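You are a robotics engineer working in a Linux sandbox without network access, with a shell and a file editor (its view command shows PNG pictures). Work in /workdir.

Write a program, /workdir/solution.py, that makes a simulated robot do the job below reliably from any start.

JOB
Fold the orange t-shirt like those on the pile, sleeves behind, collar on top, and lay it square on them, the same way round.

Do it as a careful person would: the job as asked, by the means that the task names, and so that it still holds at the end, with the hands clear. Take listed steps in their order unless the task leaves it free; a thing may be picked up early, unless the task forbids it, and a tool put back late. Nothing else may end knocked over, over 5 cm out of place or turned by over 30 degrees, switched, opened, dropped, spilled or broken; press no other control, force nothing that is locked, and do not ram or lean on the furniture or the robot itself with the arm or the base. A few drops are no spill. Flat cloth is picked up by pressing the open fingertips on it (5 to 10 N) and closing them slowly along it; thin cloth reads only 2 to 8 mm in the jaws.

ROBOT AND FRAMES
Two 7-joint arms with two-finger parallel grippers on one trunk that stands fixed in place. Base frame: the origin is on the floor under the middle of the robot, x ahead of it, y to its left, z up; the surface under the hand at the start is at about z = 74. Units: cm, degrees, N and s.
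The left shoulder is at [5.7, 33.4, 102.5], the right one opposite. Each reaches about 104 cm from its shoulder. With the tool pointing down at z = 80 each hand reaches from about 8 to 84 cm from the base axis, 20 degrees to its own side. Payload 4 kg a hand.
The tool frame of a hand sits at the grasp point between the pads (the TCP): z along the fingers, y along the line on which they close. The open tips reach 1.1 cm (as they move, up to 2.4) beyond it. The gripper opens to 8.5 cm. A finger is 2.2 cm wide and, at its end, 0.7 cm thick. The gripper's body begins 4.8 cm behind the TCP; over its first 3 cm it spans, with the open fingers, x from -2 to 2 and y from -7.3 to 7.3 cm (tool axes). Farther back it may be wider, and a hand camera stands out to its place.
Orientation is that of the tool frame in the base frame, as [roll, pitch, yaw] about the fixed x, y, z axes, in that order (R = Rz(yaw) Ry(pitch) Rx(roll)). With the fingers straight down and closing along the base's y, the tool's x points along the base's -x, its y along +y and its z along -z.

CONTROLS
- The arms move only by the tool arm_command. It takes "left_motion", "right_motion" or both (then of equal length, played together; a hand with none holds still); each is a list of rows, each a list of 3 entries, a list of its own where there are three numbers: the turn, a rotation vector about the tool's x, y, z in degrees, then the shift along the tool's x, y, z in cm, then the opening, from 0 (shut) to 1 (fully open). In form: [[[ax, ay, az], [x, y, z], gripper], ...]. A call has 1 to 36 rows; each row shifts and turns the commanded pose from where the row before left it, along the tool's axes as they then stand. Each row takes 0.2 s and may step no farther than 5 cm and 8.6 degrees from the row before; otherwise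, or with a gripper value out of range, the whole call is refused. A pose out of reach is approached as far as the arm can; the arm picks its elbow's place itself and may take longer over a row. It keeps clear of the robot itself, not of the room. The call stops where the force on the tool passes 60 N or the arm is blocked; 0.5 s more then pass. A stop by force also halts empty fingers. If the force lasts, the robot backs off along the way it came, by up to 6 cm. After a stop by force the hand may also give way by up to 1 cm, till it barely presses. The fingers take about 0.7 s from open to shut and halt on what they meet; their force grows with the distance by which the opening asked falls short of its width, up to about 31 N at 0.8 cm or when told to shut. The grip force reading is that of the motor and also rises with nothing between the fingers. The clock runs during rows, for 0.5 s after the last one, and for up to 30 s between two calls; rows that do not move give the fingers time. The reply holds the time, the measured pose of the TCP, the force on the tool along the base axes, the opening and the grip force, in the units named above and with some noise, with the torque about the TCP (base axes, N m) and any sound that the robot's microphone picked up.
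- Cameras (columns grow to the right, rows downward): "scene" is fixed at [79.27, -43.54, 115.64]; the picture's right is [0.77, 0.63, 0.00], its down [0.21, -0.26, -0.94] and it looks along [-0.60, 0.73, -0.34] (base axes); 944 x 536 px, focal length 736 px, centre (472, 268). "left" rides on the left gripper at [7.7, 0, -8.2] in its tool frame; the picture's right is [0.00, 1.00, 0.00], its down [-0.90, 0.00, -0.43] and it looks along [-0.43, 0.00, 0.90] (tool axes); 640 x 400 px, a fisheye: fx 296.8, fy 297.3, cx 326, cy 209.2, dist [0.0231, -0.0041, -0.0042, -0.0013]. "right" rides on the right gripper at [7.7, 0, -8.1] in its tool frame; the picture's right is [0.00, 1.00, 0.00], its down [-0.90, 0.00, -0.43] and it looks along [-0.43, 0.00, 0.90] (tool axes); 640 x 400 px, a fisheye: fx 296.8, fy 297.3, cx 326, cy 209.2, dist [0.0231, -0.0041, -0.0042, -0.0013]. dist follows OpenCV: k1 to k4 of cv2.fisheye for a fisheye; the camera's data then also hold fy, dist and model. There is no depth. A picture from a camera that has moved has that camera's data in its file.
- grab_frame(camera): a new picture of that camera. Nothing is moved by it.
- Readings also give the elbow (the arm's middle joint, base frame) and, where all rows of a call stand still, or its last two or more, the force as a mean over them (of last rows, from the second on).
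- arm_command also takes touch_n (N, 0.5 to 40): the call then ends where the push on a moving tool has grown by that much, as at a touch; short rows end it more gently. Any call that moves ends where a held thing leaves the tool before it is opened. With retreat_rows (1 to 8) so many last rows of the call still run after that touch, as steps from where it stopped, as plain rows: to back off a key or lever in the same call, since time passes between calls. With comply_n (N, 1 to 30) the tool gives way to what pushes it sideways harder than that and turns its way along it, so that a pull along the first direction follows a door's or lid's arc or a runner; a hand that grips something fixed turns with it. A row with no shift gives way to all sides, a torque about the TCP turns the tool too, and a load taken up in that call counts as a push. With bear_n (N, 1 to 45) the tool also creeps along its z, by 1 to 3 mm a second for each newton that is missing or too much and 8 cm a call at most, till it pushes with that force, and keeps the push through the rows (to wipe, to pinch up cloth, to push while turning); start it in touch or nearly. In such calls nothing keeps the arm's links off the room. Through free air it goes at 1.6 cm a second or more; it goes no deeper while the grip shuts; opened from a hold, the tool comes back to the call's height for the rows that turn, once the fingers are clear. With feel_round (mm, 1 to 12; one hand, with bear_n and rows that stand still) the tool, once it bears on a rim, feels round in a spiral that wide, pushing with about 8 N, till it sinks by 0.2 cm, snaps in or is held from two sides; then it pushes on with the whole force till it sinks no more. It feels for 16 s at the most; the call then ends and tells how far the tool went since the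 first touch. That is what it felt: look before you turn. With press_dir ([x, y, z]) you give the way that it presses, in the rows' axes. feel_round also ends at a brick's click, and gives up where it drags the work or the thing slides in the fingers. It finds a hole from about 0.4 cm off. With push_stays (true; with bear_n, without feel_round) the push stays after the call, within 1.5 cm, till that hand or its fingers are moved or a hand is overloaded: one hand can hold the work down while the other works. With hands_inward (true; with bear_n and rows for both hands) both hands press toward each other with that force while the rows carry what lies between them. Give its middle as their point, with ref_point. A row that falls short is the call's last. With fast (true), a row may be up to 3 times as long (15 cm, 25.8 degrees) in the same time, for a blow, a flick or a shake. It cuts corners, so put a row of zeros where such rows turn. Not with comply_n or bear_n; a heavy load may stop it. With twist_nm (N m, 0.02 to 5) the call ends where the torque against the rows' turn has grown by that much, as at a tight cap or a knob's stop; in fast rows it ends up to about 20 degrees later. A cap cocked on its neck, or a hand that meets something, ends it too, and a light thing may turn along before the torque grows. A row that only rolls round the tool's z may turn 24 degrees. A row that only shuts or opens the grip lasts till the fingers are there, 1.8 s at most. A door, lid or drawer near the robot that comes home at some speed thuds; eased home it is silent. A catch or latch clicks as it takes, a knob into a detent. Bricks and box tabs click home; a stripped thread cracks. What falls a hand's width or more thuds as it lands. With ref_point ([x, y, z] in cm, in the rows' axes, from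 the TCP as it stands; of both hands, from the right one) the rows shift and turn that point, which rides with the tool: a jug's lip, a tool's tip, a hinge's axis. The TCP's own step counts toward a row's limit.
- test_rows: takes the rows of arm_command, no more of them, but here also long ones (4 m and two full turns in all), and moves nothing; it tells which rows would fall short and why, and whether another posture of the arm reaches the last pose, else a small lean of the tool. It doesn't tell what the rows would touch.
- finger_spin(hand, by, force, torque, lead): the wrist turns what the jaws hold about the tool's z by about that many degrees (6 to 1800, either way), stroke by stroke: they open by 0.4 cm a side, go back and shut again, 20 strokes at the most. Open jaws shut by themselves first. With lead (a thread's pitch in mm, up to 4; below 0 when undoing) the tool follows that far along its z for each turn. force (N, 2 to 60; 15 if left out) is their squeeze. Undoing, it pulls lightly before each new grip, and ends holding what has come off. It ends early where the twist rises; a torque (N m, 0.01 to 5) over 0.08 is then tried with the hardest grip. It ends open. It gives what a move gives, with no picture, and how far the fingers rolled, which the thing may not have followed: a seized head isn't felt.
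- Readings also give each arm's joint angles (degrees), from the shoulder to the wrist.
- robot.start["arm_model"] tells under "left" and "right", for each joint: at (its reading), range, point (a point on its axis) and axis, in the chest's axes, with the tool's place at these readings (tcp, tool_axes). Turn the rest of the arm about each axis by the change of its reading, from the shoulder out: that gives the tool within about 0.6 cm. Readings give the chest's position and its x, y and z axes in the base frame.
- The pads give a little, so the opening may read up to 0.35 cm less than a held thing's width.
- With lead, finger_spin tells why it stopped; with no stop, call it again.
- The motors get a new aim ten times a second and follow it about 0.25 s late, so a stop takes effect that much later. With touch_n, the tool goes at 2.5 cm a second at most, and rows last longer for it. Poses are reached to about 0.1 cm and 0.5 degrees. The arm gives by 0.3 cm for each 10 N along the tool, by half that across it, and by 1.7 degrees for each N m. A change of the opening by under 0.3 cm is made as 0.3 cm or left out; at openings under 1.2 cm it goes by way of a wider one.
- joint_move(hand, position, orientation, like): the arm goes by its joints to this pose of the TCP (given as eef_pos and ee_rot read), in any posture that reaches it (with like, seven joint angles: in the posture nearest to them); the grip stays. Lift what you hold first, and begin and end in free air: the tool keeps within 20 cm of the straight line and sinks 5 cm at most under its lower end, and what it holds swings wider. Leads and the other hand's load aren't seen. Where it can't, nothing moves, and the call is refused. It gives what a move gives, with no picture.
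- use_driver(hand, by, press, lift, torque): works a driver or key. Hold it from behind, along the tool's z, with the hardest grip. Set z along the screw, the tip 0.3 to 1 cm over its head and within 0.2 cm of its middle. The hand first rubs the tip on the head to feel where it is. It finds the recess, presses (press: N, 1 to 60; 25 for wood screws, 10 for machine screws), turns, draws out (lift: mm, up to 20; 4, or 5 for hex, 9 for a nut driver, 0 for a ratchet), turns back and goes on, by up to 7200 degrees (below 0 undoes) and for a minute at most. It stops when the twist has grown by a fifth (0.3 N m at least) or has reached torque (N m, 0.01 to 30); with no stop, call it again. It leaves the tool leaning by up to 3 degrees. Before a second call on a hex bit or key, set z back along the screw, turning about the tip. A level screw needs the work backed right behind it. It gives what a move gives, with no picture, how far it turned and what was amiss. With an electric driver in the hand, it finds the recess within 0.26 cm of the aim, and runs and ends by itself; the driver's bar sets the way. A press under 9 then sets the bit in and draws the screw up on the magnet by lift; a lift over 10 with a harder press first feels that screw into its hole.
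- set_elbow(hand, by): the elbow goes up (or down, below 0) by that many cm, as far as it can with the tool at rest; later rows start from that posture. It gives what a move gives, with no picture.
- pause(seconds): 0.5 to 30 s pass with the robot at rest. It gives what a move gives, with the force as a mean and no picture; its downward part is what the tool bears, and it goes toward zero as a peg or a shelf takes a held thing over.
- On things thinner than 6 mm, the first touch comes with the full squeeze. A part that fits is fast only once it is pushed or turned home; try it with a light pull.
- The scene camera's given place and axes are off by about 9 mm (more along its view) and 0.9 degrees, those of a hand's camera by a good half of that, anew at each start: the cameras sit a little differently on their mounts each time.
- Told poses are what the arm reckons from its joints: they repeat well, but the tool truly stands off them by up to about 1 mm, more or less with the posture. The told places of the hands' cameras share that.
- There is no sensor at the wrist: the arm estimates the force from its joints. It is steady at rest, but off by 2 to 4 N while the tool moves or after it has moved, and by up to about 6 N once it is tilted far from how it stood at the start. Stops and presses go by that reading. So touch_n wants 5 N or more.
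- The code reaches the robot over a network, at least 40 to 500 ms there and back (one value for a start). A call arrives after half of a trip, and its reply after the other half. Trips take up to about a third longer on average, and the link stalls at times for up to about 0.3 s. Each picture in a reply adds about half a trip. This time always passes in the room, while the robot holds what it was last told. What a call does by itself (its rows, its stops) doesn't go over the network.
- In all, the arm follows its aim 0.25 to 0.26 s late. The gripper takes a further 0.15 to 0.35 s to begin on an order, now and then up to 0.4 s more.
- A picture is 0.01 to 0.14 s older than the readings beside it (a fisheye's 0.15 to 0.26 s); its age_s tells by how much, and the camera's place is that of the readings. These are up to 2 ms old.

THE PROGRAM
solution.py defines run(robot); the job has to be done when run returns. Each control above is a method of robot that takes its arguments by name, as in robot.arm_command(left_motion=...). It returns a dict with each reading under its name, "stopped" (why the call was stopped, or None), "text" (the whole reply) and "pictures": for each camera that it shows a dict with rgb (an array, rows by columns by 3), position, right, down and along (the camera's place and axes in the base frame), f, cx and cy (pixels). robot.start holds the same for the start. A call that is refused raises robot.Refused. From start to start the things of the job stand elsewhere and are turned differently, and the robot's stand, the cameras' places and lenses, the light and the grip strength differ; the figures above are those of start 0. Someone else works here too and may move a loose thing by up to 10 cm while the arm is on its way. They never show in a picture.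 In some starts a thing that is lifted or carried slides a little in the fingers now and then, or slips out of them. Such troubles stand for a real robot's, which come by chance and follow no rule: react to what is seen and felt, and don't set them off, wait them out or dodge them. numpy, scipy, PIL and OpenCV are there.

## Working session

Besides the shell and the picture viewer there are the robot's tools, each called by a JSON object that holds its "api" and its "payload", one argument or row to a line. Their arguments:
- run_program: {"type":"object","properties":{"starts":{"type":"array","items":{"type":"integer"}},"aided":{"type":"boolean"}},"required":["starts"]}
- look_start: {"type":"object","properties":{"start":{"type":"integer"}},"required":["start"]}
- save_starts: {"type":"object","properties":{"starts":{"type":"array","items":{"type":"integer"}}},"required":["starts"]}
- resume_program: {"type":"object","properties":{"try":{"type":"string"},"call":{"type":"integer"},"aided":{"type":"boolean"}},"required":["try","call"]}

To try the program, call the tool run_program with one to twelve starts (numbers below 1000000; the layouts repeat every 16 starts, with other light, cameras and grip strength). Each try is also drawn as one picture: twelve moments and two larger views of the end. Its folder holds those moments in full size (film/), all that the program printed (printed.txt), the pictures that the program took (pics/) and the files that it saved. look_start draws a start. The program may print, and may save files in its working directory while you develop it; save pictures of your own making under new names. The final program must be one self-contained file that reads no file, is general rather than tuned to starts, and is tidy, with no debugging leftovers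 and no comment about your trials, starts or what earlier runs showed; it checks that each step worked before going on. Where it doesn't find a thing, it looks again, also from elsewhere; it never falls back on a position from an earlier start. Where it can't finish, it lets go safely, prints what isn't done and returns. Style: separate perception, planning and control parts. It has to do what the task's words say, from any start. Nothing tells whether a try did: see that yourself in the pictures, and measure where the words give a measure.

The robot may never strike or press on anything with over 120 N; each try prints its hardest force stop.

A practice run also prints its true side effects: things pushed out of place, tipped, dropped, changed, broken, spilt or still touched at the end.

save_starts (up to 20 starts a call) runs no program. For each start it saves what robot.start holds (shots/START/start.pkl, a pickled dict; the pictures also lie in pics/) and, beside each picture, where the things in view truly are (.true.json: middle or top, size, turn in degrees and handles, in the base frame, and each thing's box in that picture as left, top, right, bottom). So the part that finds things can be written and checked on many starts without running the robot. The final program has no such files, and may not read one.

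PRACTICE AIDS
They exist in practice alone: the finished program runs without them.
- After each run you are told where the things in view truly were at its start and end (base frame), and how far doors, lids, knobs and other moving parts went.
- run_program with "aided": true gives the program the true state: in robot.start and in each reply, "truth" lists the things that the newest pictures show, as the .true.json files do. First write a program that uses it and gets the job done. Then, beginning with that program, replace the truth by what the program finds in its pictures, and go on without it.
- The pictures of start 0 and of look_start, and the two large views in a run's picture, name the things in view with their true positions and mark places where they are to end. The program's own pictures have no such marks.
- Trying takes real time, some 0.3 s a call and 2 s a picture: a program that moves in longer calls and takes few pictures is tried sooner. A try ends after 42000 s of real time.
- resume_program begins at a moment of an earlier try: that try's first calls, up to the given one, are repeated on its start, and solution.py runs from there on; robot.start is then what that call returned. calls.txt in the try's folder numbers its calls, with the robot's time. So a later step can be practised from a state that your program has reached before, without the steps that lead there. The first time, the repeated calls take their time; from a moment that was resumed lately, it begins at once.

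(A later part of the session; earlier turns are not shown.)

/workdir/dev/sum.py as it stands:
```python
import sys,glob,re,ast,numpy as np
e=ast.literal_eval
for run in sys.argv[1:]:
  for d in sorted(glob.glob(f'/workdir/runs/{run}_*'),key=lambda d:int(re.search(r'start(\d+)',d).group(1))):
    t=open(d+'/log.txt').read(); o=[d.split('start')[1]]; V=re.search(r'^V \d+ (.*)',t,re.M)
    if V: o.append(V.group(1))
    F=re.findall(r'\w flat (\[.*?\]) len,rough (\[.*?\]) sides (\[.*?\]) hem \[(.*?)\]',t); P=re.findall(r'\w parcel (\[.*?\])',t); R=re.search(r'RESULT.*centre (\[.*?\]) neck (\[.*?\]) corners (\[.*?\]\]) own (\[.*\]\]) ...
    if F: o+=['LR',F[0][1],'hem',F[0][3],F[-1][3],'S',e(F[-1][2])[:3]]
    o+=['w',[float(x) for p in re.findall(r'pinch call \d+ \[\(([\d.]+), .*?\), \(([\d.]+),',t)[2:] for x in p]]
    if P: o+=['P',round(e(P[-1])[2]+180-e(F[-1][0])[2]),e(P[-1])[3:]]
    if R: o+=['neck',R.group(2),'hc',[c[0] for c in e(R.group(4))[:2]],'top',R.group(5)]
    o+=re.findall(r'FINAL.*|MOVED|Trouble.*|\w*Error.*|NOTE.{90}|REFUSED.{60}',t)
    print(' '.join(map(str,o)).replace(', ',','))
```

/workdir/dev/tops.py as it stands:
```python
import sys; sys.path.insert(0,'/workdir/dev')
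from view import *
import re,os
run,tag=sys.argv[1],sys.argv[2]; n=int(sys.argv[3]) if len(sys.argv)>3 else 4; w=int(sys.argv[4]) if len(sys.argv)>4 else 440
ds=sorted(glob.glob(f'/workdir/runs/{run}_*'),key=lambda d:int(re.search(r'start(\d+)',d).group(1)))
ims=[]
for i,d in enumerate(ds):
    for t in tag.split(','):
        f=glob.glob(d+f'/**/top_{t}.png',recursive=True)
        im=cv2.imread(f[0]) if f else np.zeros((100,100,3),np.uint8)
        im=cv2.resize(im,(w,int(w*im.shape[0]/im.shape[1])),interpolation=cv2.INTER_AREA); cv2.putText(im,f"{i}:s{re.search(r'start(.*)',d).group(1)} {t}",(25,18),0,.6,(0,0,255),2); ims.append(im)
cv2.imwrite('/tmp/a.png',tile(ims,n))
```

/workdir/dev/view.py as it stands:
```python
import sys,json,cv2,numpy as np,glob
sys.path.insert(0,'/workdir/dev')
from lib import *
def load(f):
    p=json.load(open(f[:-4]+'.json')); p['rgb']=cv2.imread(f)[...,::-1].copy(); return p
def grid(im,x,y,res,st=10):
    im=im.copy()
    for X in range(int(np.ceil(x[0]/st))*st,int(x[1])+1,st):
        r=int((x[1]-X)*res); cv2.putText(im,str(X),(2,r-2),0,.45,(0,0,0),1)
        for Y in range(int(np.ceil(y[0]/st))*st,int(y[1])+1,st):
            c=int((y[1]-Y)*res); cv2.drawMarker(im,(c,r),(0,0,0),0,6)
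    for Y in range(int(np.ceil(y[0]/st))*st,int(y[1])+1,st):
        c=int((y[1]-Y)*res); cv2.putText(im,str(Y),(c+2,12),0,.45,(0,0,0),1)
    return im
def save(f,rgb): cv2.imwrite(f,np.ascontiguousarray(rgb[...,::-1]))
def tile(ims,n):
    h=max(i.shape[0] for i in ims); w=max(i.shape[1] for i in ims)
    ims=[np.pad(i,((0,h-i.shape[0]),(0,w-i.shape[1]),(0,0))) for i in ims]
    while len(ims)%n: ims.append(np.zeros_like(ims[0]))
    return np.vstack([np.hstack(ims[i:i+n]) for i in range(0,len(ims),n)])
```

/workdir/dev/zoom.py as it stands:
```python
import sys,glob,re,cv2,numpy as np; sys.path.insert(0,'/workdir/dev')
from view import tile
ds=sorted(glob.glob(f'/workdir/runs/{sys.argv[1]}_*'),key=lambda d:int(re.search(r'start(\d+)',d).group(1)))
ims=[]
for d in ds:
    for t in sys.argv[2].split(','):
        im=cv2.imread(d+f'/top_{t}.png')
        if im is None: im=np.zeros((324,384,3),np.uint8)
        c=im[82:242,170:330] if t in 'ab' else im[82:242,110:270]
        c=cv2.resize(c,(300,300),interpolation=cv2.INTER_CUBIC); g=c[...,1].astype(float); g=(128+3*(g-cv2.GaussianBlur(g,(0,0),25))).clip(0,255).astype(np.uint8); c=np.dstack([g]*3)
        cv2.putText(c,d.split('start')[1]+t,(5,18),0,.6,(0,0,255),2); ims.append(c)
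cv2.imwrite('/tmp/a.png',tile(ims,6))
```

```bash
cd /workdir && python3 dev/sum.py 024; python3 dev/zoom.py 024 b,c; cp /tmp/a.png /tmp/b.png; python3 dev/tops.py 024 d 4 400
```

```text
0 1 (0,1.8,2.6,2.2) LR [42.7,0.3] hem 3.1 2.6 S [-8.4,9.0,-8.2] w [0.31,0.31,0.71,0.68] P 4 [18.7,22.1] neck [0.2,10.1] hc [-4.4,5.5] top 81.7 FINAL [0.3,-0.3,-0.3,0.4,-0.6,2.9]
1 1.9 (22,1.5,2.4,2) LR [42.6,0.5] hem 3.9 4.1 S [-9.5,8.2,-7.7] w [0.44,0.44,0.68,0.68] P 7 [17.4,21.4] neck [-0.7,10.5] hc [-4.6,3.4] top 81.2 FINAL [-0.1,-0.1,0.7,-0.1,-0.6,3.1]
2 1 (40,1.8,2.4,2) LR [42.7,0.6] hem 4.5 4.2 S [-9.2,8.9,-8.1] w [0.4,0.45,0.75,0.55] P 6 [18.5,21.7] neck [-0.3,10.8] hc [-4.6,4.6] top 81.3 FINAL [-0.1,-0.2,1.2,0.5,-0.4,3.0]
3 1.9 (22,1.5,1.4,2.4) LR [42.7,0.4] hem 4.3 5.6 S [-8.5,8.2,-8.4] w [0.37,0.4,0.81,0.68] P 6 [17.5,21.7] neck [0.3,8.8] hc [-4.0,2.5] top 81.6 FINAL [0.1,-1.5,1.6,-0.3,-0.6,2.9]
4 1.9 (0,1.8,2.6,2.2) LR [42.4,0.3] hem 4.4 6.2 S [-8.9,8.6,-9.0] w [0.41,0.36,0.69,0.64] P 7 [18.2,21.5] neck [1.5,10.5] hc [-3.3,5.1] top 81.7 FINAL [0.5,-0.6,0.6,0.4,-0.2,2.8]
5 1 (22,1.5,2.4,2) LR [42.4,0.8] hem 5.0 6.7 S [-9.1,9.4,-7.8] w [0.59,0.36,0.84,0.84] P 5 [18.8,21.2] neck [-0.8,10.7] hc [-6.2,4.8] top 81.6 FINAL [0.1,-0.2,1.3,0.9,-0.5,2.9]
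6 1.9 (40,1.8,2.4,2) LR [42.6,0.2] hem 4.7 6.1 S [-9.4,8.8,-8.4] w [0.32,0.32,0.68,0.72] P 12 [18.5,21.9] neck [1.0,10.3] hc [-2.9,2.8] top 81.9 FINAL [0.4,-0.3,-1.5,0.0,-0.4,3.1]
7 1 (22,1.5,1.4,2.4) LR [42.6,0.3] hem 4.4 5.6 S [-9.1,8.7,-8.0] w [0.43,0.37,0.65,0.68] P 5 [17.5,21.3] neck [-1.0,9.9] hc [-3.2,5.4] top 81.3 FINAL [-0.0,-0.6,-0.3,-0.2,-0.4,3.1]
8 1 (0,1.8,2.6,2.2) LR [42.7,0.6] hem 5.2 5.0 S [-9.3,8.9,-8.1] w [0.31,0.43,0.67,0.55] P 6 [18.7,22.1] neck [1.1,10.8] hc [-4.5,4.8] top 81.8 FINAL [0.7,-1.0,-0.8,0.6,0.3,3.2]
9 1.9 (22,1.5,2.4,2) LR [42.6,0.7] hem 4.4 4.5 S [-9.0,9.0,-8.5] w [0.32,0.5,0.65,0.61] P 2 [18.8,21.5] neck [0.5,10.3] hc [-4.2,5.5] top 82.0 FINAL [0.4,-0.6,-0.5,0.2,-0.5,3.4]
10 1 (40,1.8,2.4,2) LR [42.5,1.1] hem 6.2 5.5 S [-10.0,8.3,-7.4] w [0.39,0.45,0.64,0.76] P 11 [18.7,21.8] neck [2.2,10.1] hc [-4.9,6.5] top 82.1 FINAL [0.5,-0.3,1.0,0.8,-0.5,2.9]
12 1.9 (22,1.5,1.4,2.4) LR [42.4,0.8] hem 4.7 6.0 S [-9.6,9.3,-7.8] w [0.52,0.41,0.75,0.75] P 8 [18.7,21.5] neck [-0.3,9.6] hc [-6.2,3.7] top 81.3 FINAL [0.0,-0.9,0.9,0.6,-0.4,3.0]
```

View /tmp/a.png

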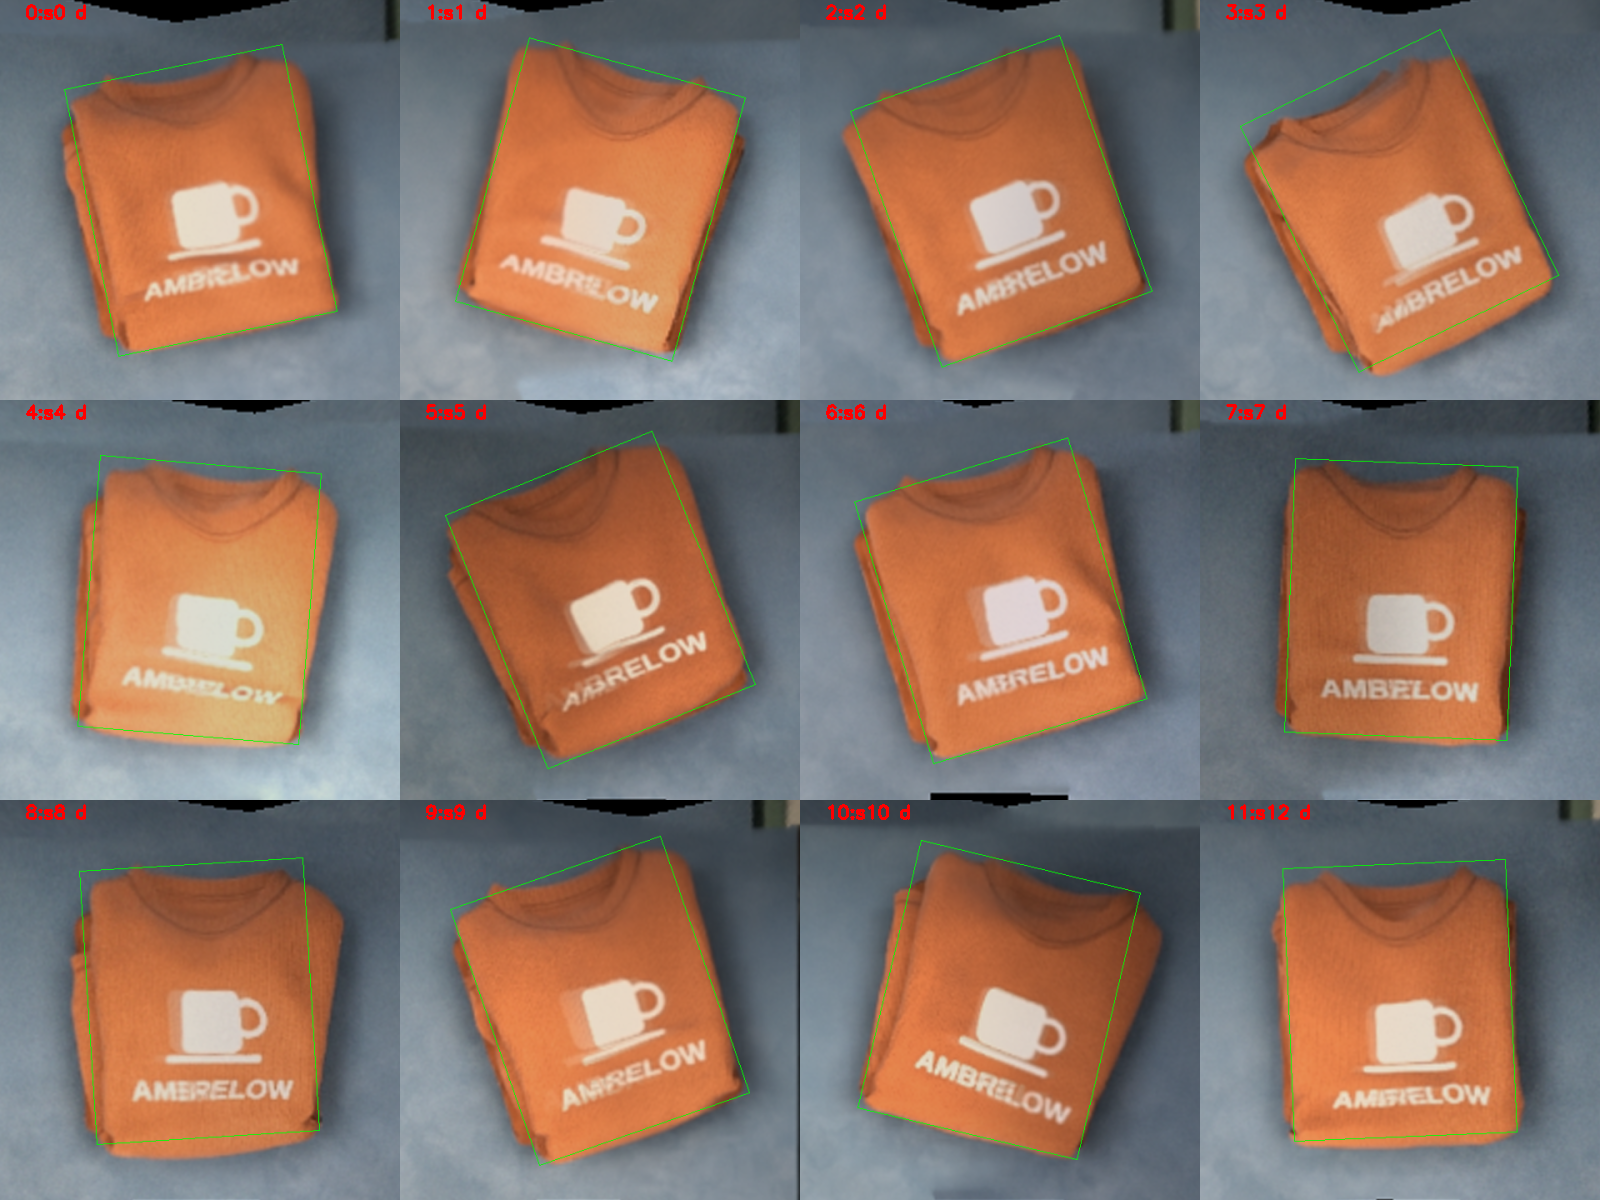

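View /tmp/b.png

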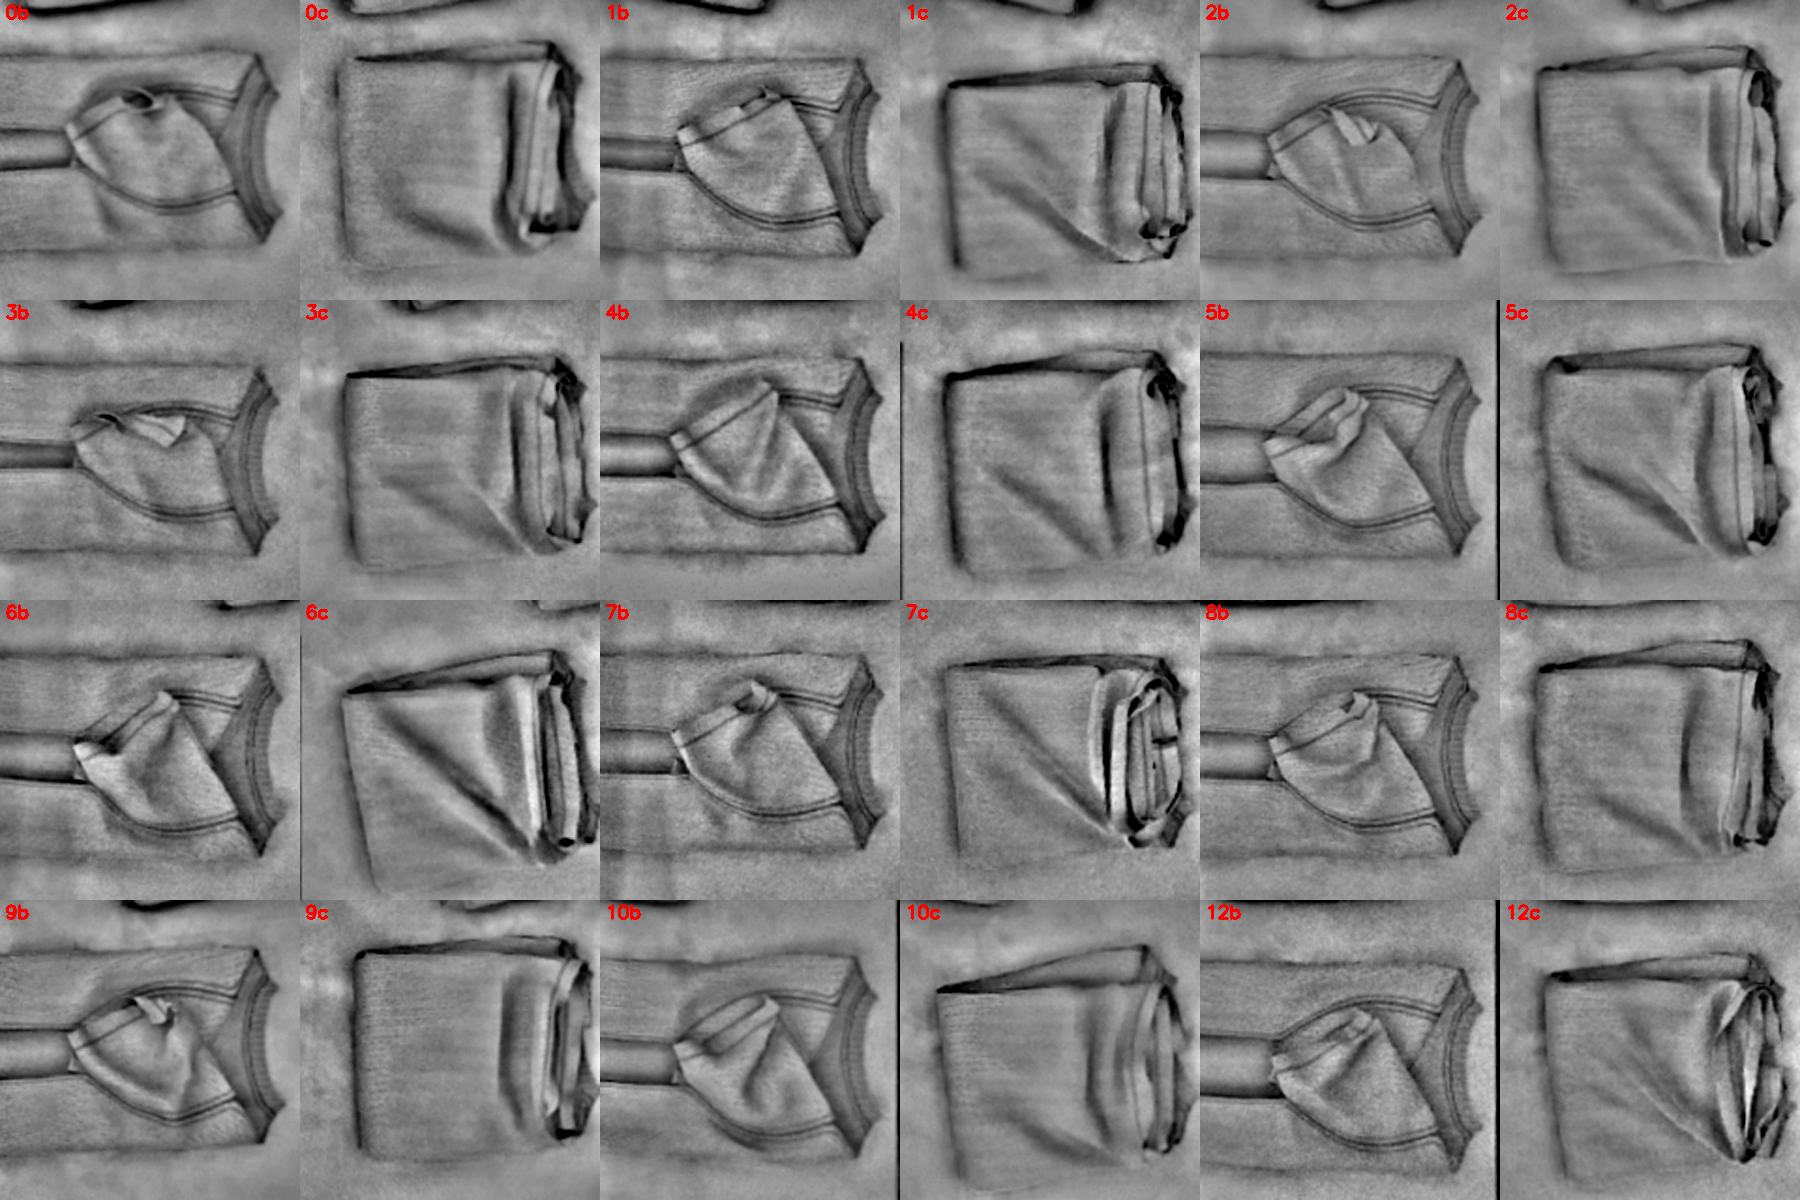

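```bash
cd /workdir && wc -l src/*.py && cat src/a_base.py
```

```text
  214 src/a_base.py
  386 src/b_see.py
  185 src/c_plan.py
  249 src/d_control.py
 1034 total
"""Folds a loose T-shirt like those on the pile and lays it on them.

Lengths are in cm and angles in degrees, in the base frame. The file has four
parts: geometry, perception, planning and control; run() at the end joins them.
"""
from dataclasses import dataclass, field, replace
from functools import partial
from itertools import combinations, product

import cv2
import numpy as np
from scipy import ndimage, optimize, stats
from scipy.spatial.transform import Rotation

HANDS = ("left", "right")
TIP = 2.4                   # the shut finger tips lie this far beyond the TCP
TABLE = 74.0                # the height of the table top

# The cut of the flat shirt: (from its middle line, from the back of its neck).
SLEEVE_TIP = np.array([25.2, 9.8])
HEM_CORNER = np.array([16.1, 42.2])
COLLAR_RISE = 1.3           # the collar's tips stand out beyond the back of the neck
LAY_DIRECTION = 90.0        # the shirt is laid across the table, its hem to the left


class Trouble(Exception):
    """A step did not work out."""


# ---------------------------------------------------------------- geometry

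def heading(angle):
    return np.array([np.cos(np.radians(angle)), np.sin(np.radians(angle))])


def bearing(vector):
    return float(np.degrees(np.arctan2(vector[1], vector[0])))


def left_of(vector):
    return np.array([-vector[1], vector[0]])


def unit(vector):
    return np.asarray(vector, float) / max(np.linalg.norm(vector), 1e-9)


def wrapped(angle, around=0.0):
    return (angle - around + 180) % 360 - 180 + around


def turn_matrix(vector):
    """The rotation matrix of a rotation vector in radians."""
    return cv2.Rodrigues(np.asarray(vector, float))[0]


def turn_vector(matrix):
    return Rotation.from_matrix(matrix).as_rotvec()


@dataclass(frozen=True)
class Frame:
    """A place and direction on the table; a runs to its right, b ahead."""
    origin: np.ndarray
    angle: float

    @property
    def ahead(self):
        return heading(self.angle)

    @property
    def right(self):
        return -left_of(self.ahead)

    def turned(self, by):
        return Frame(self.origin, self.angle + by)

    def at(self, a, b):
        return self.origin + np.multiply.outer(a, self.right) + np.multiply.outer(b, self.ahead)

    def local(self, points):
        return (np.asarray(points) - self.origin) @ np.array([self.right, self.ahead]).T

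    def crossing(self, other):
        """Where this frame's line ahead meets that of the other."""
        return self.at(0, -other.local(self.origin)[0] / (self.ahead @ other.right))


@dataclass(frozen=True)
class Pose:
    """A hand, by its shut finger tips. At yaw 0 the fingers close along y;
    lean is the way that they point off the vertical, its length the angle."""
    xy: np.ndarray
    z: float
    yaw: float
    grip: float = 0.0
    lean: np.ndarray = field(default_factory=lambda: np.zeros(2))

    @property
    def axes(self):
        lean = turn_matrix(np.radians([self.lean[1], -self.lean[0], 0]))
        return lean @ turn_matrix([0, 0, np.radians(self.yaw)]) @ np.diag([-1.0, 1.0, -1.0])

    @property
    def tip(self):
        return np.array([*self.xy, self.z])

    @property
    def tcp(self):
        return self.tip - TIP * self.axes[:, 2]

    def shifted(self, by=(0, 0), up=0.0, **changes):
        return replace(self, xy=self.xy + np.asarray(by), z=self.z + up, **changes)

    def toward(self, other, share):
        return Pose(*(mine + (theirs - mine) * share
                      for mine, theirs in zip(vars(self).values(), vars(other).values())))

    @staticmethod
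    def from_reading(reading, hand, near_yaw=0.0, grip=1.0):
        axes = Rotation.from_euler("xyz", reading[hand + "_ee_rot"], degrees=True).as_matrix()
        lean = np.degrees(np.arccos(np.clip(-axes[2, 2], -1, 1))) * unit(axes[:2, 2])
        upright = turn_matrix(np.radians([lean[1], -lean[0], 0])).T @ axes
        tip = np.array(reading[hand + "_eef_pos"]) + TIP * axes[:, 2]
        return Pose(tip[:2], tip[2], wrapped(bearing(-upright[:, 0]), near_yaw), grip, lean)


def steps_between(start, goal, stride):
    """How many rows it takes from one pose to the next."""
    turn = np.hypot(goal.yaw - start.yaw, np.linalg.norm(goal.lean - start.lean))
    return max(1, int(np.ceil(max(np.linalg.norm(goal.tcp - start.tcp) / stride, turn / 7.5))))


class Arm:
    """The kinematics of one arm, from the model that the robot gives."""

    def __init__(self, start, hand):
        model, chest = start["arm_model"][hand], np.array(start["chest position"])
        self.rest = np.radians(model["at"])
        self.limits = np.radians(model["range"])
        self.points = np.array(model["point"]) + chest
        self.joint_axes = np.array([unit(axis) for axis in model["axis"]])
        self.tcp = np.array(model["tcp"]) + chest
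        self.tool = Rotation.from_matrix(np.array(model["tool_axes"]).T).as_matrix()
        self.shoulder = np.array([*self.points[0, :2], self.points[1, 2]])
        self.upper = np.linalg.norm(self.points[3] - self.points[1])
        self.fore = np.linalg.norm(self.points[5] - self.points[3])
        self.hand = np.linalg.norm(self.tcp - self.points[5]) + TIP

    def forward(self, joints):
        """The TCP, the tool's axes and the Jacobian (metres and radians)."""
        turn, shift, points, axes = np.eye(3), np.zeros(3), [], []
        for point, axis, angle in zip(self.points, self.joint_axes, joints - self.rest):
            points.append(turn @ point + shift)
            axes.append(turn @ axis)
            own = turn_matrix(axis * angle)
            shift = shift + turn @ (point - own @ point)
            turn = turn @ own
        tcp = turn @ self.tcp + shift
        linear = np.cross(axes, tcp - np.array(points)) / 100
        return tcp, turn @ self.tool, np.hstack([linear, axes]).T

    def solve(self, joints, pose, swivel=None):
        """Joints for a pose: by the least change, as the robot follows rows,
        or else with the upper arm rolled to swivel."""
        goal, axes = pose.tcp, pose.axes
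        for _ in range(8 if swivel is None else 60):
            tcp, tool, jacobian = self.forward(joints)
            miss = np.r_[(goal - tcp) / 100, turn_vector(axes @ tool.T)]
            if swivel is not None:
                jacobian = np.vstack([jacobian, np.eye(7)[2]])
                miss = np.r_[miss, np.radians(swivel) - joints[2]]
            if np.abs(miss).max() < 1e-3:
                break
            change = jacobian.T @ np.linalg.solve(jacobian @ jacobian.T + 1e-4 * np.eye(len(miss)), miss)
            joints = joints + change * min(1.0, 0.2 / np.abs(change).max())
        return joints

    def posture(self, pose, swivel):
        """An elbow-up posture for a pose."""
        azimuth = np.radians(bearing(pose.xy - self.shoulder[:2])) * self.joint_axes[0, 2]
        joints = np.array([azimuth, *np.radians([30, 0, 85, 0, 65, 0])])
        tool = self.forward(joints)[1]
        joints[6] = turn_vector(pose.axes @ tool.T) @ self.forward(joints)[2][3:, 6]
        joints = self.solve(joints, pose, swivel)
        return np.radians(wrapped(np.degrees(joints)))

    def slack(self, joints):
        """How far the joints are from their ends; the rolling ones count less."""
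        room = np.minimum(joints - self.limits[:, 0], self.limits[:, 1] - joints)
        return float(np.degrees(room * [0.15, 1, 0.15, 2, 0.3, 1.5, 0.5]).min())

    def eased(self, pose, free=None):
        """The pose, leant till the arm is neither stretched nor cramped.
        It leans mainly along the direction free."""
        outward = unit(pose.xy - self.shoulder[:2])
        way = outward
        if free is not None:
            across = left_of(free)
            way = unit(free * (free @ outward) + 0.3 * across * (across @ outward))
        sense = 0
        for _ in range(90):
            wrist = pose.tip - self.hand * pose.axes[:, 2] - self.shoulder
            span = np.linalg.norm(wrist)
            cosine = (span ** 2 + self.fore ** 2 - self.upper ** 2) / (2 * span * self.fore)
            slope = np.arcsin(wrist[2] / span) - np.arccos(np.clip(cosine, -1, 1))
            forearm = np.r_[unit(wrist[:2]) * np.cos(slope), np.sin(slope)]
            bend = np.degrees(np.arccos(forearm @ pose.axes[:, 2]))
            need = 1 if span > self.upper + self.fore - 2.6 or bend > 102 else -1 if span < 27 else 0
            if need == 0 or need == -sense:
                break
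            sense = need
            pose = replace(pose, lean=pose.lean + need * way)
        return pose
```

```bash
cd /workdir && cat src/b_see.py
```

```text
# -------------------------------------------------------------- perception

CELL = 1 / 6                # the size of a pixel in a top view
MAP_X, MAP_Y = 100.0, 60.0  # the far left corner of a top view
MAP_SHAPE = (540, 720)


def places(pixels):
    """Places on the table for (column, row) pixels of a top view."""
    return np.array([MAP_X, MAP_Y]) - CELL * np.asarray(pixels, float)[..., ::-1]


GRID = places(np.stack(np.meshgrid(np.arange(MAP_SHAPE[1]), np.arange(MAP_SHAPE[0])), -1))


def balanced(rgb):
    """A hand camera's picture without its colour cast, judged by the dark gripper at its foot."""
    foot = np.float32(rgb[-70:, 100:-100]).reshape(-1, 3)
    gripper = foot[foot.sum(1) <= np.percentile(foot.sum(1), 35)].mean(0) / [1.06, 1.0, 0.94] + 1e-3
    return np.float32(rgb * np.clip(gripper.mean() / gripper, 0.8, 1.25))


class Photo:
    """A fisheye picture from a hand's camera."""

    def __init__(self, hand, picture, mount_error):
        self.hand, self.rgb = hand, balanced(picture["rgb"])
        self.told_position = np.array(picture["position"])
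        self.told_axes = Rotation.from_matrix(
            np.array([picture[axis] for axis in ("right", "down", "along")]).T).as_matrix()
        self.focal = np.array([picture["f"], picture["fy"]])
        self.centre = np.array([picture["cx"], picture["cy"]])
        self.distortion = np.r_[1.0, picture["dist"]]
        self.remount(mount_error)

    def remount(self, error):
        """Corrects the camera's pose by a shift and a turn along its own axes."""
        self.position = self.told_position + self.told_axes @ error[:3]
        self.axes = self.told_axes @ turn_matrix(np.radians(error[3:]))

    def sight(self, points, z):
        """The lines of sight to places at height z, in the camera's axes."""
        return (np.concatenate([points, np.full_like(points[..., :1], z)], -1) - self.position) @ self.axes

    def top_view(self, z):
        """The picture as laid on the plane at height z, and how well it shows each place."""
        sight = self.sight(GRID, z)
        aside = np.hypot(sight[..., 0], sight[..., 1]) + 1e-9
        angle = np.arctan2(aside, sight[..., 2])
        radius = angle * np.polynomial.polynomial.polyval(angle ** 2, self.distortion)
        across, down = sight[..., 0] * radius / aside, sight[..., 1] * radius / aside
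        columns, rows = (self.centre[k] + self.focal[k] * along for k, along in enumerate((across, down)))
        image = cv2.remap(self.rgb, columns.astype(np.float32), rows.astype(np.float32), cv2.INTER_LINEAR)
        clear_of_fingers = (down < 0.08) | ((np.abs(across) < 0.22) & (down < 0.5))
        usable = (rows > 2) & (radius < 0.98) & clear_of_fingers
        feather = np.minimum(cv2.distanceTransform(np.uint8(usable), cv2.DIST_L2, 3) * CELL / 2, 1)
        steepness = (self.position[2] - z) / np.linalg.norm(sight, axis=-1)
        return image, feather ** 0.1 * steepness


def matched_sights(photos):
    """Pairs of lines of sight (photo, line, photo, line) that show the same spot."""
    sift, spots = cv2.SIFT_create(contrastThreshold=0.012), []
    for photo in photos:
        image, quality = photo.top_view(TABLE)
        usable = cv2.erode(np.uint8(quality > 0.6), np.ones((13, 13)))
        found, looks = sift.detectAndCompute(np.uint8(image.mean(-1).clip(0, 255)), usable)
        spots.append((places([spot.pt for spot in found]), looks) if len(found) > 1 else None)
    pairs = []
    for first, second in combinations(range(len(photos)), 2):
        if spots[first] is None or spots[second] is None:
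            continue
        (here, own), (there, other) = spots[first], spots[second]
        for best, next_best in cv2.BFMatcher().knnMatch(own, other, k=2):
            one, two = here[best.queryIdx], there[best.trainIdx]
            if best.distance < 0.7 * next_best.distance and np.linalg.norm(one - two) < 6:
                pairs.append((first, unit(photos[first].sight(one, TABLE)),
                              second, unit(photos[second].sight(two, TABLE))))
    return pairs


def mount_errors(photos):
    """How each camera sits on its mount: so that lines of sight to the same spot meet."""
    pairs = matched_sights(photos)
    if len(pairs) < 60:
        raise Trouble("the pictures have too little in common to align the cameras")
    first, one, second, two = map(np.array, zip(*pairs))

    def gaps(errors):
        for photo in photos:
            photo.remount(errors.reshape(2, 6)[HANDS.index(photo.hand)])
        position, axes = np.array([p.position for p in photos]), np.array([p.axes for p in photos])
        ray, other = np.einsum("nij,nj->ni", axes[first], one), np.einsum("nij,nj->ni", axes[second], two)
        base = position[second] - position[first]
        normal = np.cross(ray, other)
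        normal /= np.linalg.norm(normal, axis=1)[:, None] + 1e-9
        return np.r_[(base * normal).sum(1) / 0.12, errors / 0.6]

    errors = np.zeros(12)
    for scale in (5.0, 1.0):
        errors = optimize.least_squares(gaps, errors, loss="cauchy", f_scale=scale).x
    return dict(zip(HANDS, errors.reshape(2, 6)))


def disc(radius):
    size = 2 * round(radius / CELL) + 1
    return cv2.getStructuringElement(cv2.MORPH_ELLIPSE, (size, size))


def pieces(mask, least):
    """The connected parts of a mask with at least that area, largest first."""
    labels, count = ndimage.label(cv2.morphologyEx(np.uint8(mask), cv2.MORPH_OPEN, disc(0.35)))
    areas = np.bincount(labels.ravel(), minlength=count + 1)[1:] * CELL ** 2
    return [labels == k + 1 for k in np.argsort(-areas) if areas[k] >= least]


class TopView:
    """Photos merged on a level plane, each place from the steepest view of it."""

    def __init__(self, photos, z):
        images, qualities = map(np.array, zip(*(photo.top_view(z) for photo in photos)))
        weights = qualities[..., None] ** 30
        self.quality = qualities.max(0)
        self.seen = self.quality > 0.4
        self.rgb = np.float32((images * weights).sum(0) / (weights.sum(0) + 1e-30))
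        red, green, blue = cv2.split(cv2.GaussianBlur(self.rgb, (0, 0), 0.8) + 1)
        self.warmth = (red - blue) / (red + blue)
        self.yellowness = (green - blue) / np.maximum(red - blue, 1)
        least = np.maximum(0.06, 0.4 * cv2.dilate(self.warmth, disc(0.5)))
        self.orange = self.seen & (self.warmth > least) & (red > 0.9 * green)

    def shows(self, mask):
        return self.seen[ndimage.binary_dilation(mask, iterations=3)].all()


class Shape:
    """A piece of cloth as seen from above."""

    def __init__(self, mask):
        self.plain, self.mask = mask, ndimage.binary_fill_holes(mask)
        self.points = GRID[self.mask]
        self.centre = self.points.mean(0)
        self.area = len(self.points) * CELL ** 2

    def extent(self, frame, start=-np.inf, end=np.inf):
        """How far it reaches to the frame's right, between two values of b."""
        a, b = frame.local(self.points).T
        within = a[(b >= start) & (b <= end)]
        if not len(within):
            raise Trouble("the shirt is not where it should be")
        return within.max()

    def edge(self, frame, start, end):
        """Its edge on the frame's right as a frame, and how far that is from straight."""
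        b = np.arange(start, end, 0.5) + 0.25
        a = np.array([self.extent(frame, at - 0.25, at + 0.25) for at in b])
        misses = np.abs(a - np.polyval(stats.siegelslopes(a, b)[:2], b))
        fitting = misses <= max(0.5, np.median(misses))
        slope, offset = np.polyfit(b[fitting], a[fitting], 1)
        line = Frame(frame.at(offset + slope * b.mean(), b.mean()), frame.angle - np.degrees(np.arctan(slope)))
        return line, np.abs(a - offset - slope * b).max()

    def tip(self, angle, depth=1.5):
        """Its farthest point in a direction, centred on the last bit of cloth."""
        frame = Frame(self.centre, angle)
        a, b = frame.local(self.points).T
        return frame.at(a[b > b.max() - depth].mean(), b.max())

    def box(self, angle):
        """The rectangle along its straight edges; the collar lies toward angle."""
        frame = Frame(self.centre, angle)
        for _ in range(3):
            right, ahead, left, back = (self.extent(frame.turned(turn)) for turn in (0, 90, 180, 270))
            sides = [self.edge(frame, -back + 2, ahead - 4)[0],
                     self.edge(frame.turned(180), -ahead + 4, back - 2)[0].turned(-180)]
            foot = self.edge(frame.turned(-90), -left + 3, right - 3)[0].turned(90)
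            frame = Frame(frame.origin, np.mean([line.angle for line in (*sides, foot)]))
        right, left = (frame.local(side.origin)[0] for side in sides)
        back, ahead = frame.local(foot.origin)[1], self.extent(frame.turned(90))
        return Box(Frame(frame.at((right + left) / 2, (ahead + back) / 2), frame.angle), right - left, ahead - back)


@dataclass
class Box:
    """A folded shirt: its middle, with the collar ahead, and its size."""
    frame: Frame
    width: float
    length: float

    @property
    def corners(self):
        return self.frame.at(np.array([1, 1, -1, -1]) * self.width / 2, np.array([1, -1, -1, 1]) * self.length / 2)

    def covers(self, margin):
        return (np.abs(self.frame.local(GRID)) < [self.width / 2 + margin, self.length / 2 + margin]).all(-1)


@dataclass
class Table:
    """The table's near and right edges."""
    near: float
    right: float

    @property
    def mask(self):
        return (GRID[..., 0] > self.near + 0.2) & (GRID[..., 1] > self.right - 1)


def find_table(photos):
    """The edges are where the blue of the table top falls off along a whole line."""
    view = TopView(photos, TABLE)
    tops = pieces(view.seen & (view.warmth < -0.08), 400)
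    if not tops:
        raise Trouble("the table is not in view")
    row, column = np.median(np.nonzero(tops[0]), axis=1).astype(int)
    blue = np.where(view.seen, view.rgb[..., 2] + 5, np.nan)

    def first_fall(band, start):
        """The first row after start across which the band grows darker."""
        falls = np.nan_to_num(band[6:] / band[:-6], nan=1.0)
        found = np.flatnonzero(np.median(falls, axis=1)[start:] < 0.75)
        if not len(found):
            raise Trouble("the table's edge is not in view")
        return start + found[0] + 6

    right = first_fall(blue[int(30 / CELL):int(70 / CELL)].T, column)
    near = first_fall(blue[:, right - int(50 / CELL):right], row)
    return Table(*places([right, near]))


def printed_shirts(view, table):
    """The folded shirts that lie wholly in view with their print up, each with the middle of its print."""
    found = []
    for mask in pieces(view.orange & table.mask, 150):
        shape = Shape(mask)
        size = cv2.minAreaRect(np.float32(shape.points))[1]
        if shape.area < 0.8 * size[0] * size[1] or max(size) > 36 or not view.shows(shape.mask):
            continue
        inner = cv2.erode(np.uint8(shape.mask), disc(1.0)) > 0
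        pale = inner & (view.warmth < 0.65 * np.median(view.warmth[inner]))
        if 15 < pale.sum() * CELL ** 2 < 0.3 * shape.area:
            found.append((shape, GRID[pale].mean(0)))
    return found


def find_pile(photos, table):
    """The pile's top shirt and its height, from all the photos that show the whole of it."""
    guess = TABLE + 3
    sightings = [(photo, shape, motif) for photo in photos
                 for shape, motif in printed_shirts(TopView([photo], guess), table)]
    if not sightings:
        raise Trouble("the pile is not in view")
    rough = max((shape for _, shape, _ in sightings), key=lambda shape: shape.centre[0])
    whole, gram, moment = [], np.zeros((3, 3)), np.zeros(3)
    for photo, shape, motif in sightings:
        if np.linalg.norm(shape.centre - rough.centre) < 7:
            ray = unit(np.r_[motif, guess] - photo.position)
            across = np.eye(3) - np.outer(ray, ray)
            whole, gram, moment = whole + [photo], gram + across, moment + across @ photo.position
    if np.linalg.eigvalsh(gram)[0] < 0.05:
        raise Trouble("the pile is not seen from two sides")
    motif = np.linalg.solve(gram, moment)
    common = np.all([TopView([photo], motif[2] - 0.7).orange for photo in whole], 0)
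    top = Shape(pieces(common & ndimage.binary_dilation(rough.mask, iterations=20), 0)[0])
    return top.box(bearing(top.centre - motif[:2])), motif[2]


def find_shirt(view, table, pile):
    """The outline of the loose shirt on the table."""
    masks = pieces(view.orange & table.mask & ~pile.covers(0.6), 200)
    mask = min(masks, key=lambda mask: np.median(view.yellowness[mask]), default=None)
    if mask is None or not view.shows(mask):
        raise Trouble("the loose shirt is not wholly in view")
    return Shape(mask)


def has_moved(shape, photos, table, pile):
    """Whether close-up photos disagree with an outline seen before."""
    view = TopView(photos, TABLE + 1)
    differs = (shape.plain & (view.warmth < 0.02)) | (~shape.mask & (view.warmth > 0.15))
    differs &= (view.quality > 0.78) & table.mask & ~pile.covers(4)
    differs &= cv2.dilate(np.uint8(shape.mask), disc(3.0)) > 0
    return cv2.morphologyEx(np.uint8(differs), cv2.MORPH_OPEN, disc(0.8)).sum() * CELL ** 2 > 8


@dataclass
class Heap:
    """The shirt as it was left: its lower part is turned over the chest at a slant.
    hem is the corner on top, facing along its side edge; sleeve is the bare sleeve's tip."""
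    shape: Shape
    hem: Frame
    sleeve: np.ndarray


def longest_crease(view, shape):
    """The longest straight dark line inside a shape."""
    grey = cv2.GaussianBlur(view.rgb[..., 1], (0, 0), 0.8)
    darkness = cv2.morphologyEx(grey, cv2.MORPH_BLACKHAT, disc(0.8)) / (grey + 20)
    inner = cv2.erode(np.uint8(shape.mask), disc(1.0)) > 0
    dark = inner & (darkness > np.percentile(darkness[inner], 88))
    points, weights = GRID[dark], darkness[dark]
    best = 0, None
    for angle in range(180):
        counts, edges = np.histogram(points @ heading(angle - 90), np.arange(-120, 120, 0.2))
        counts = np.convolve(counts, np.ones(3), "same")
        if counts.max() > best[0]:
            best = counts.max(), Frame(heading(angle - 90) * (edges[counts.argmax()] + 0.1), angle)
    line = best[1]
    for _ in range(3):
        a, b = line.local(points).T
        near = np.abs(a) < 0.5
        slope, offset = np.polyfit(b[near], a[near], 1, w=weights[near])
        line = Frame(line.at(offset, 0), line.angle - np.degrees(np.arctan(slope)))
    return line, len(np.unique(b[near].round()))


def find_heap(photos, table, pile):
    view = TopView(photos, TABLE + 1)
    shape = find_shirt(view, table, pile)
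    line, length = longest_crease(view, shape)
    if length < 14:
        raise Trouble("the shirt shows no turned-over side edge")
    if line.local(shape.centre)[0] > 0:
        line = line.turned(180)
    corner = line.at(0, shape.extent(line.turned(90), 0.1, 0.5))
    return Heap(shape, Frame(corner, line.angle), shape.tip(line.angle + 196))


@dataclass
class Flat:
    """The shirt face down. The frame starts at the back of the neck and runs to the hem;
    far and near are the side edges, and roughness is how far they are from straight."""
    shape: Shape
    frame: Frame
    far: Frame
    near: Frame
    hem: Frame
    roughness: float

    @property
    def length(self):
        return self.frame.local(self.frame.crossing(self.hem))[1]

    def sides(self, b):
        """Where the near and the far edge lie at some distance from the neck."""
        level = Frame(self.frame.at(0, b), self.frame.angle + 90)
        return [self.frame.local(level.crossing(edge))[0] for edge in (self.near, self.far)]


def find_flat(photos, table, pile, near_from):
    """The shirt as laid, with its far side folded; its near edge is straight from b = near_from on."""
    shape = find_shirt(TopView(photos, TABLE + 0.5), table, pile)
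    frame = Frame(shape.centre, LAY_DIRECTION)
    for _ in range(2):
        top, bottom = -shape.extent(frame.turned(-90)), shape.extent(frame.turned(90))
        far, far_roughness = shape.edge(frame, top + 6, bottom - 4)
        frame = Frame(shape.centre, far.angle)
    middle = Frame(far.at(-pile.width / 2 - 0.5, 0), far.angle)
    a, b = middle.local(shape.points).T
    tips = []
    for side in (-1, 1):
        own = (a * side > 2) & (a * side < 9)
        tips.append(shape.points[own & (b < b[own].min(initial=np.inf) + 0.4)])
    if not all(map(len, tips)):
        raise Trouble("the collar is not to be seen")
    neck = (tips[0].mean(0) + tips[1].mean(0)) / 2 + (COLLAR_RISE - 0.25) * far.ahead
    frame = Frame(neck, far.angle)
    length = shape.extent(frame.turned(90))
    near, near_roughness = shape.edge(frame.turned(180), -length + 3, -near_from)
    hem, hem_roughness = shape.edge(frame.turned(90), -frame.local(far.origin)[0] + 2,
                                    -frame.local(near.origin)[0] - 2)
    return Flat(shape, frame, far, near.turned(-180), hem, max(far_roughness, near_roughness, hem_roughness))


@dataclass
class Parcel:
    """The folded shirt."""
    shape: Shape
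    box: Box


def find_parcel(photos, table, pile):
    shape = find_shirt(TopView(photos, TABLE + 1.2), table, pile)
    return Parcel(shape, shape.box(LAY_DIRECTION - 180))
```

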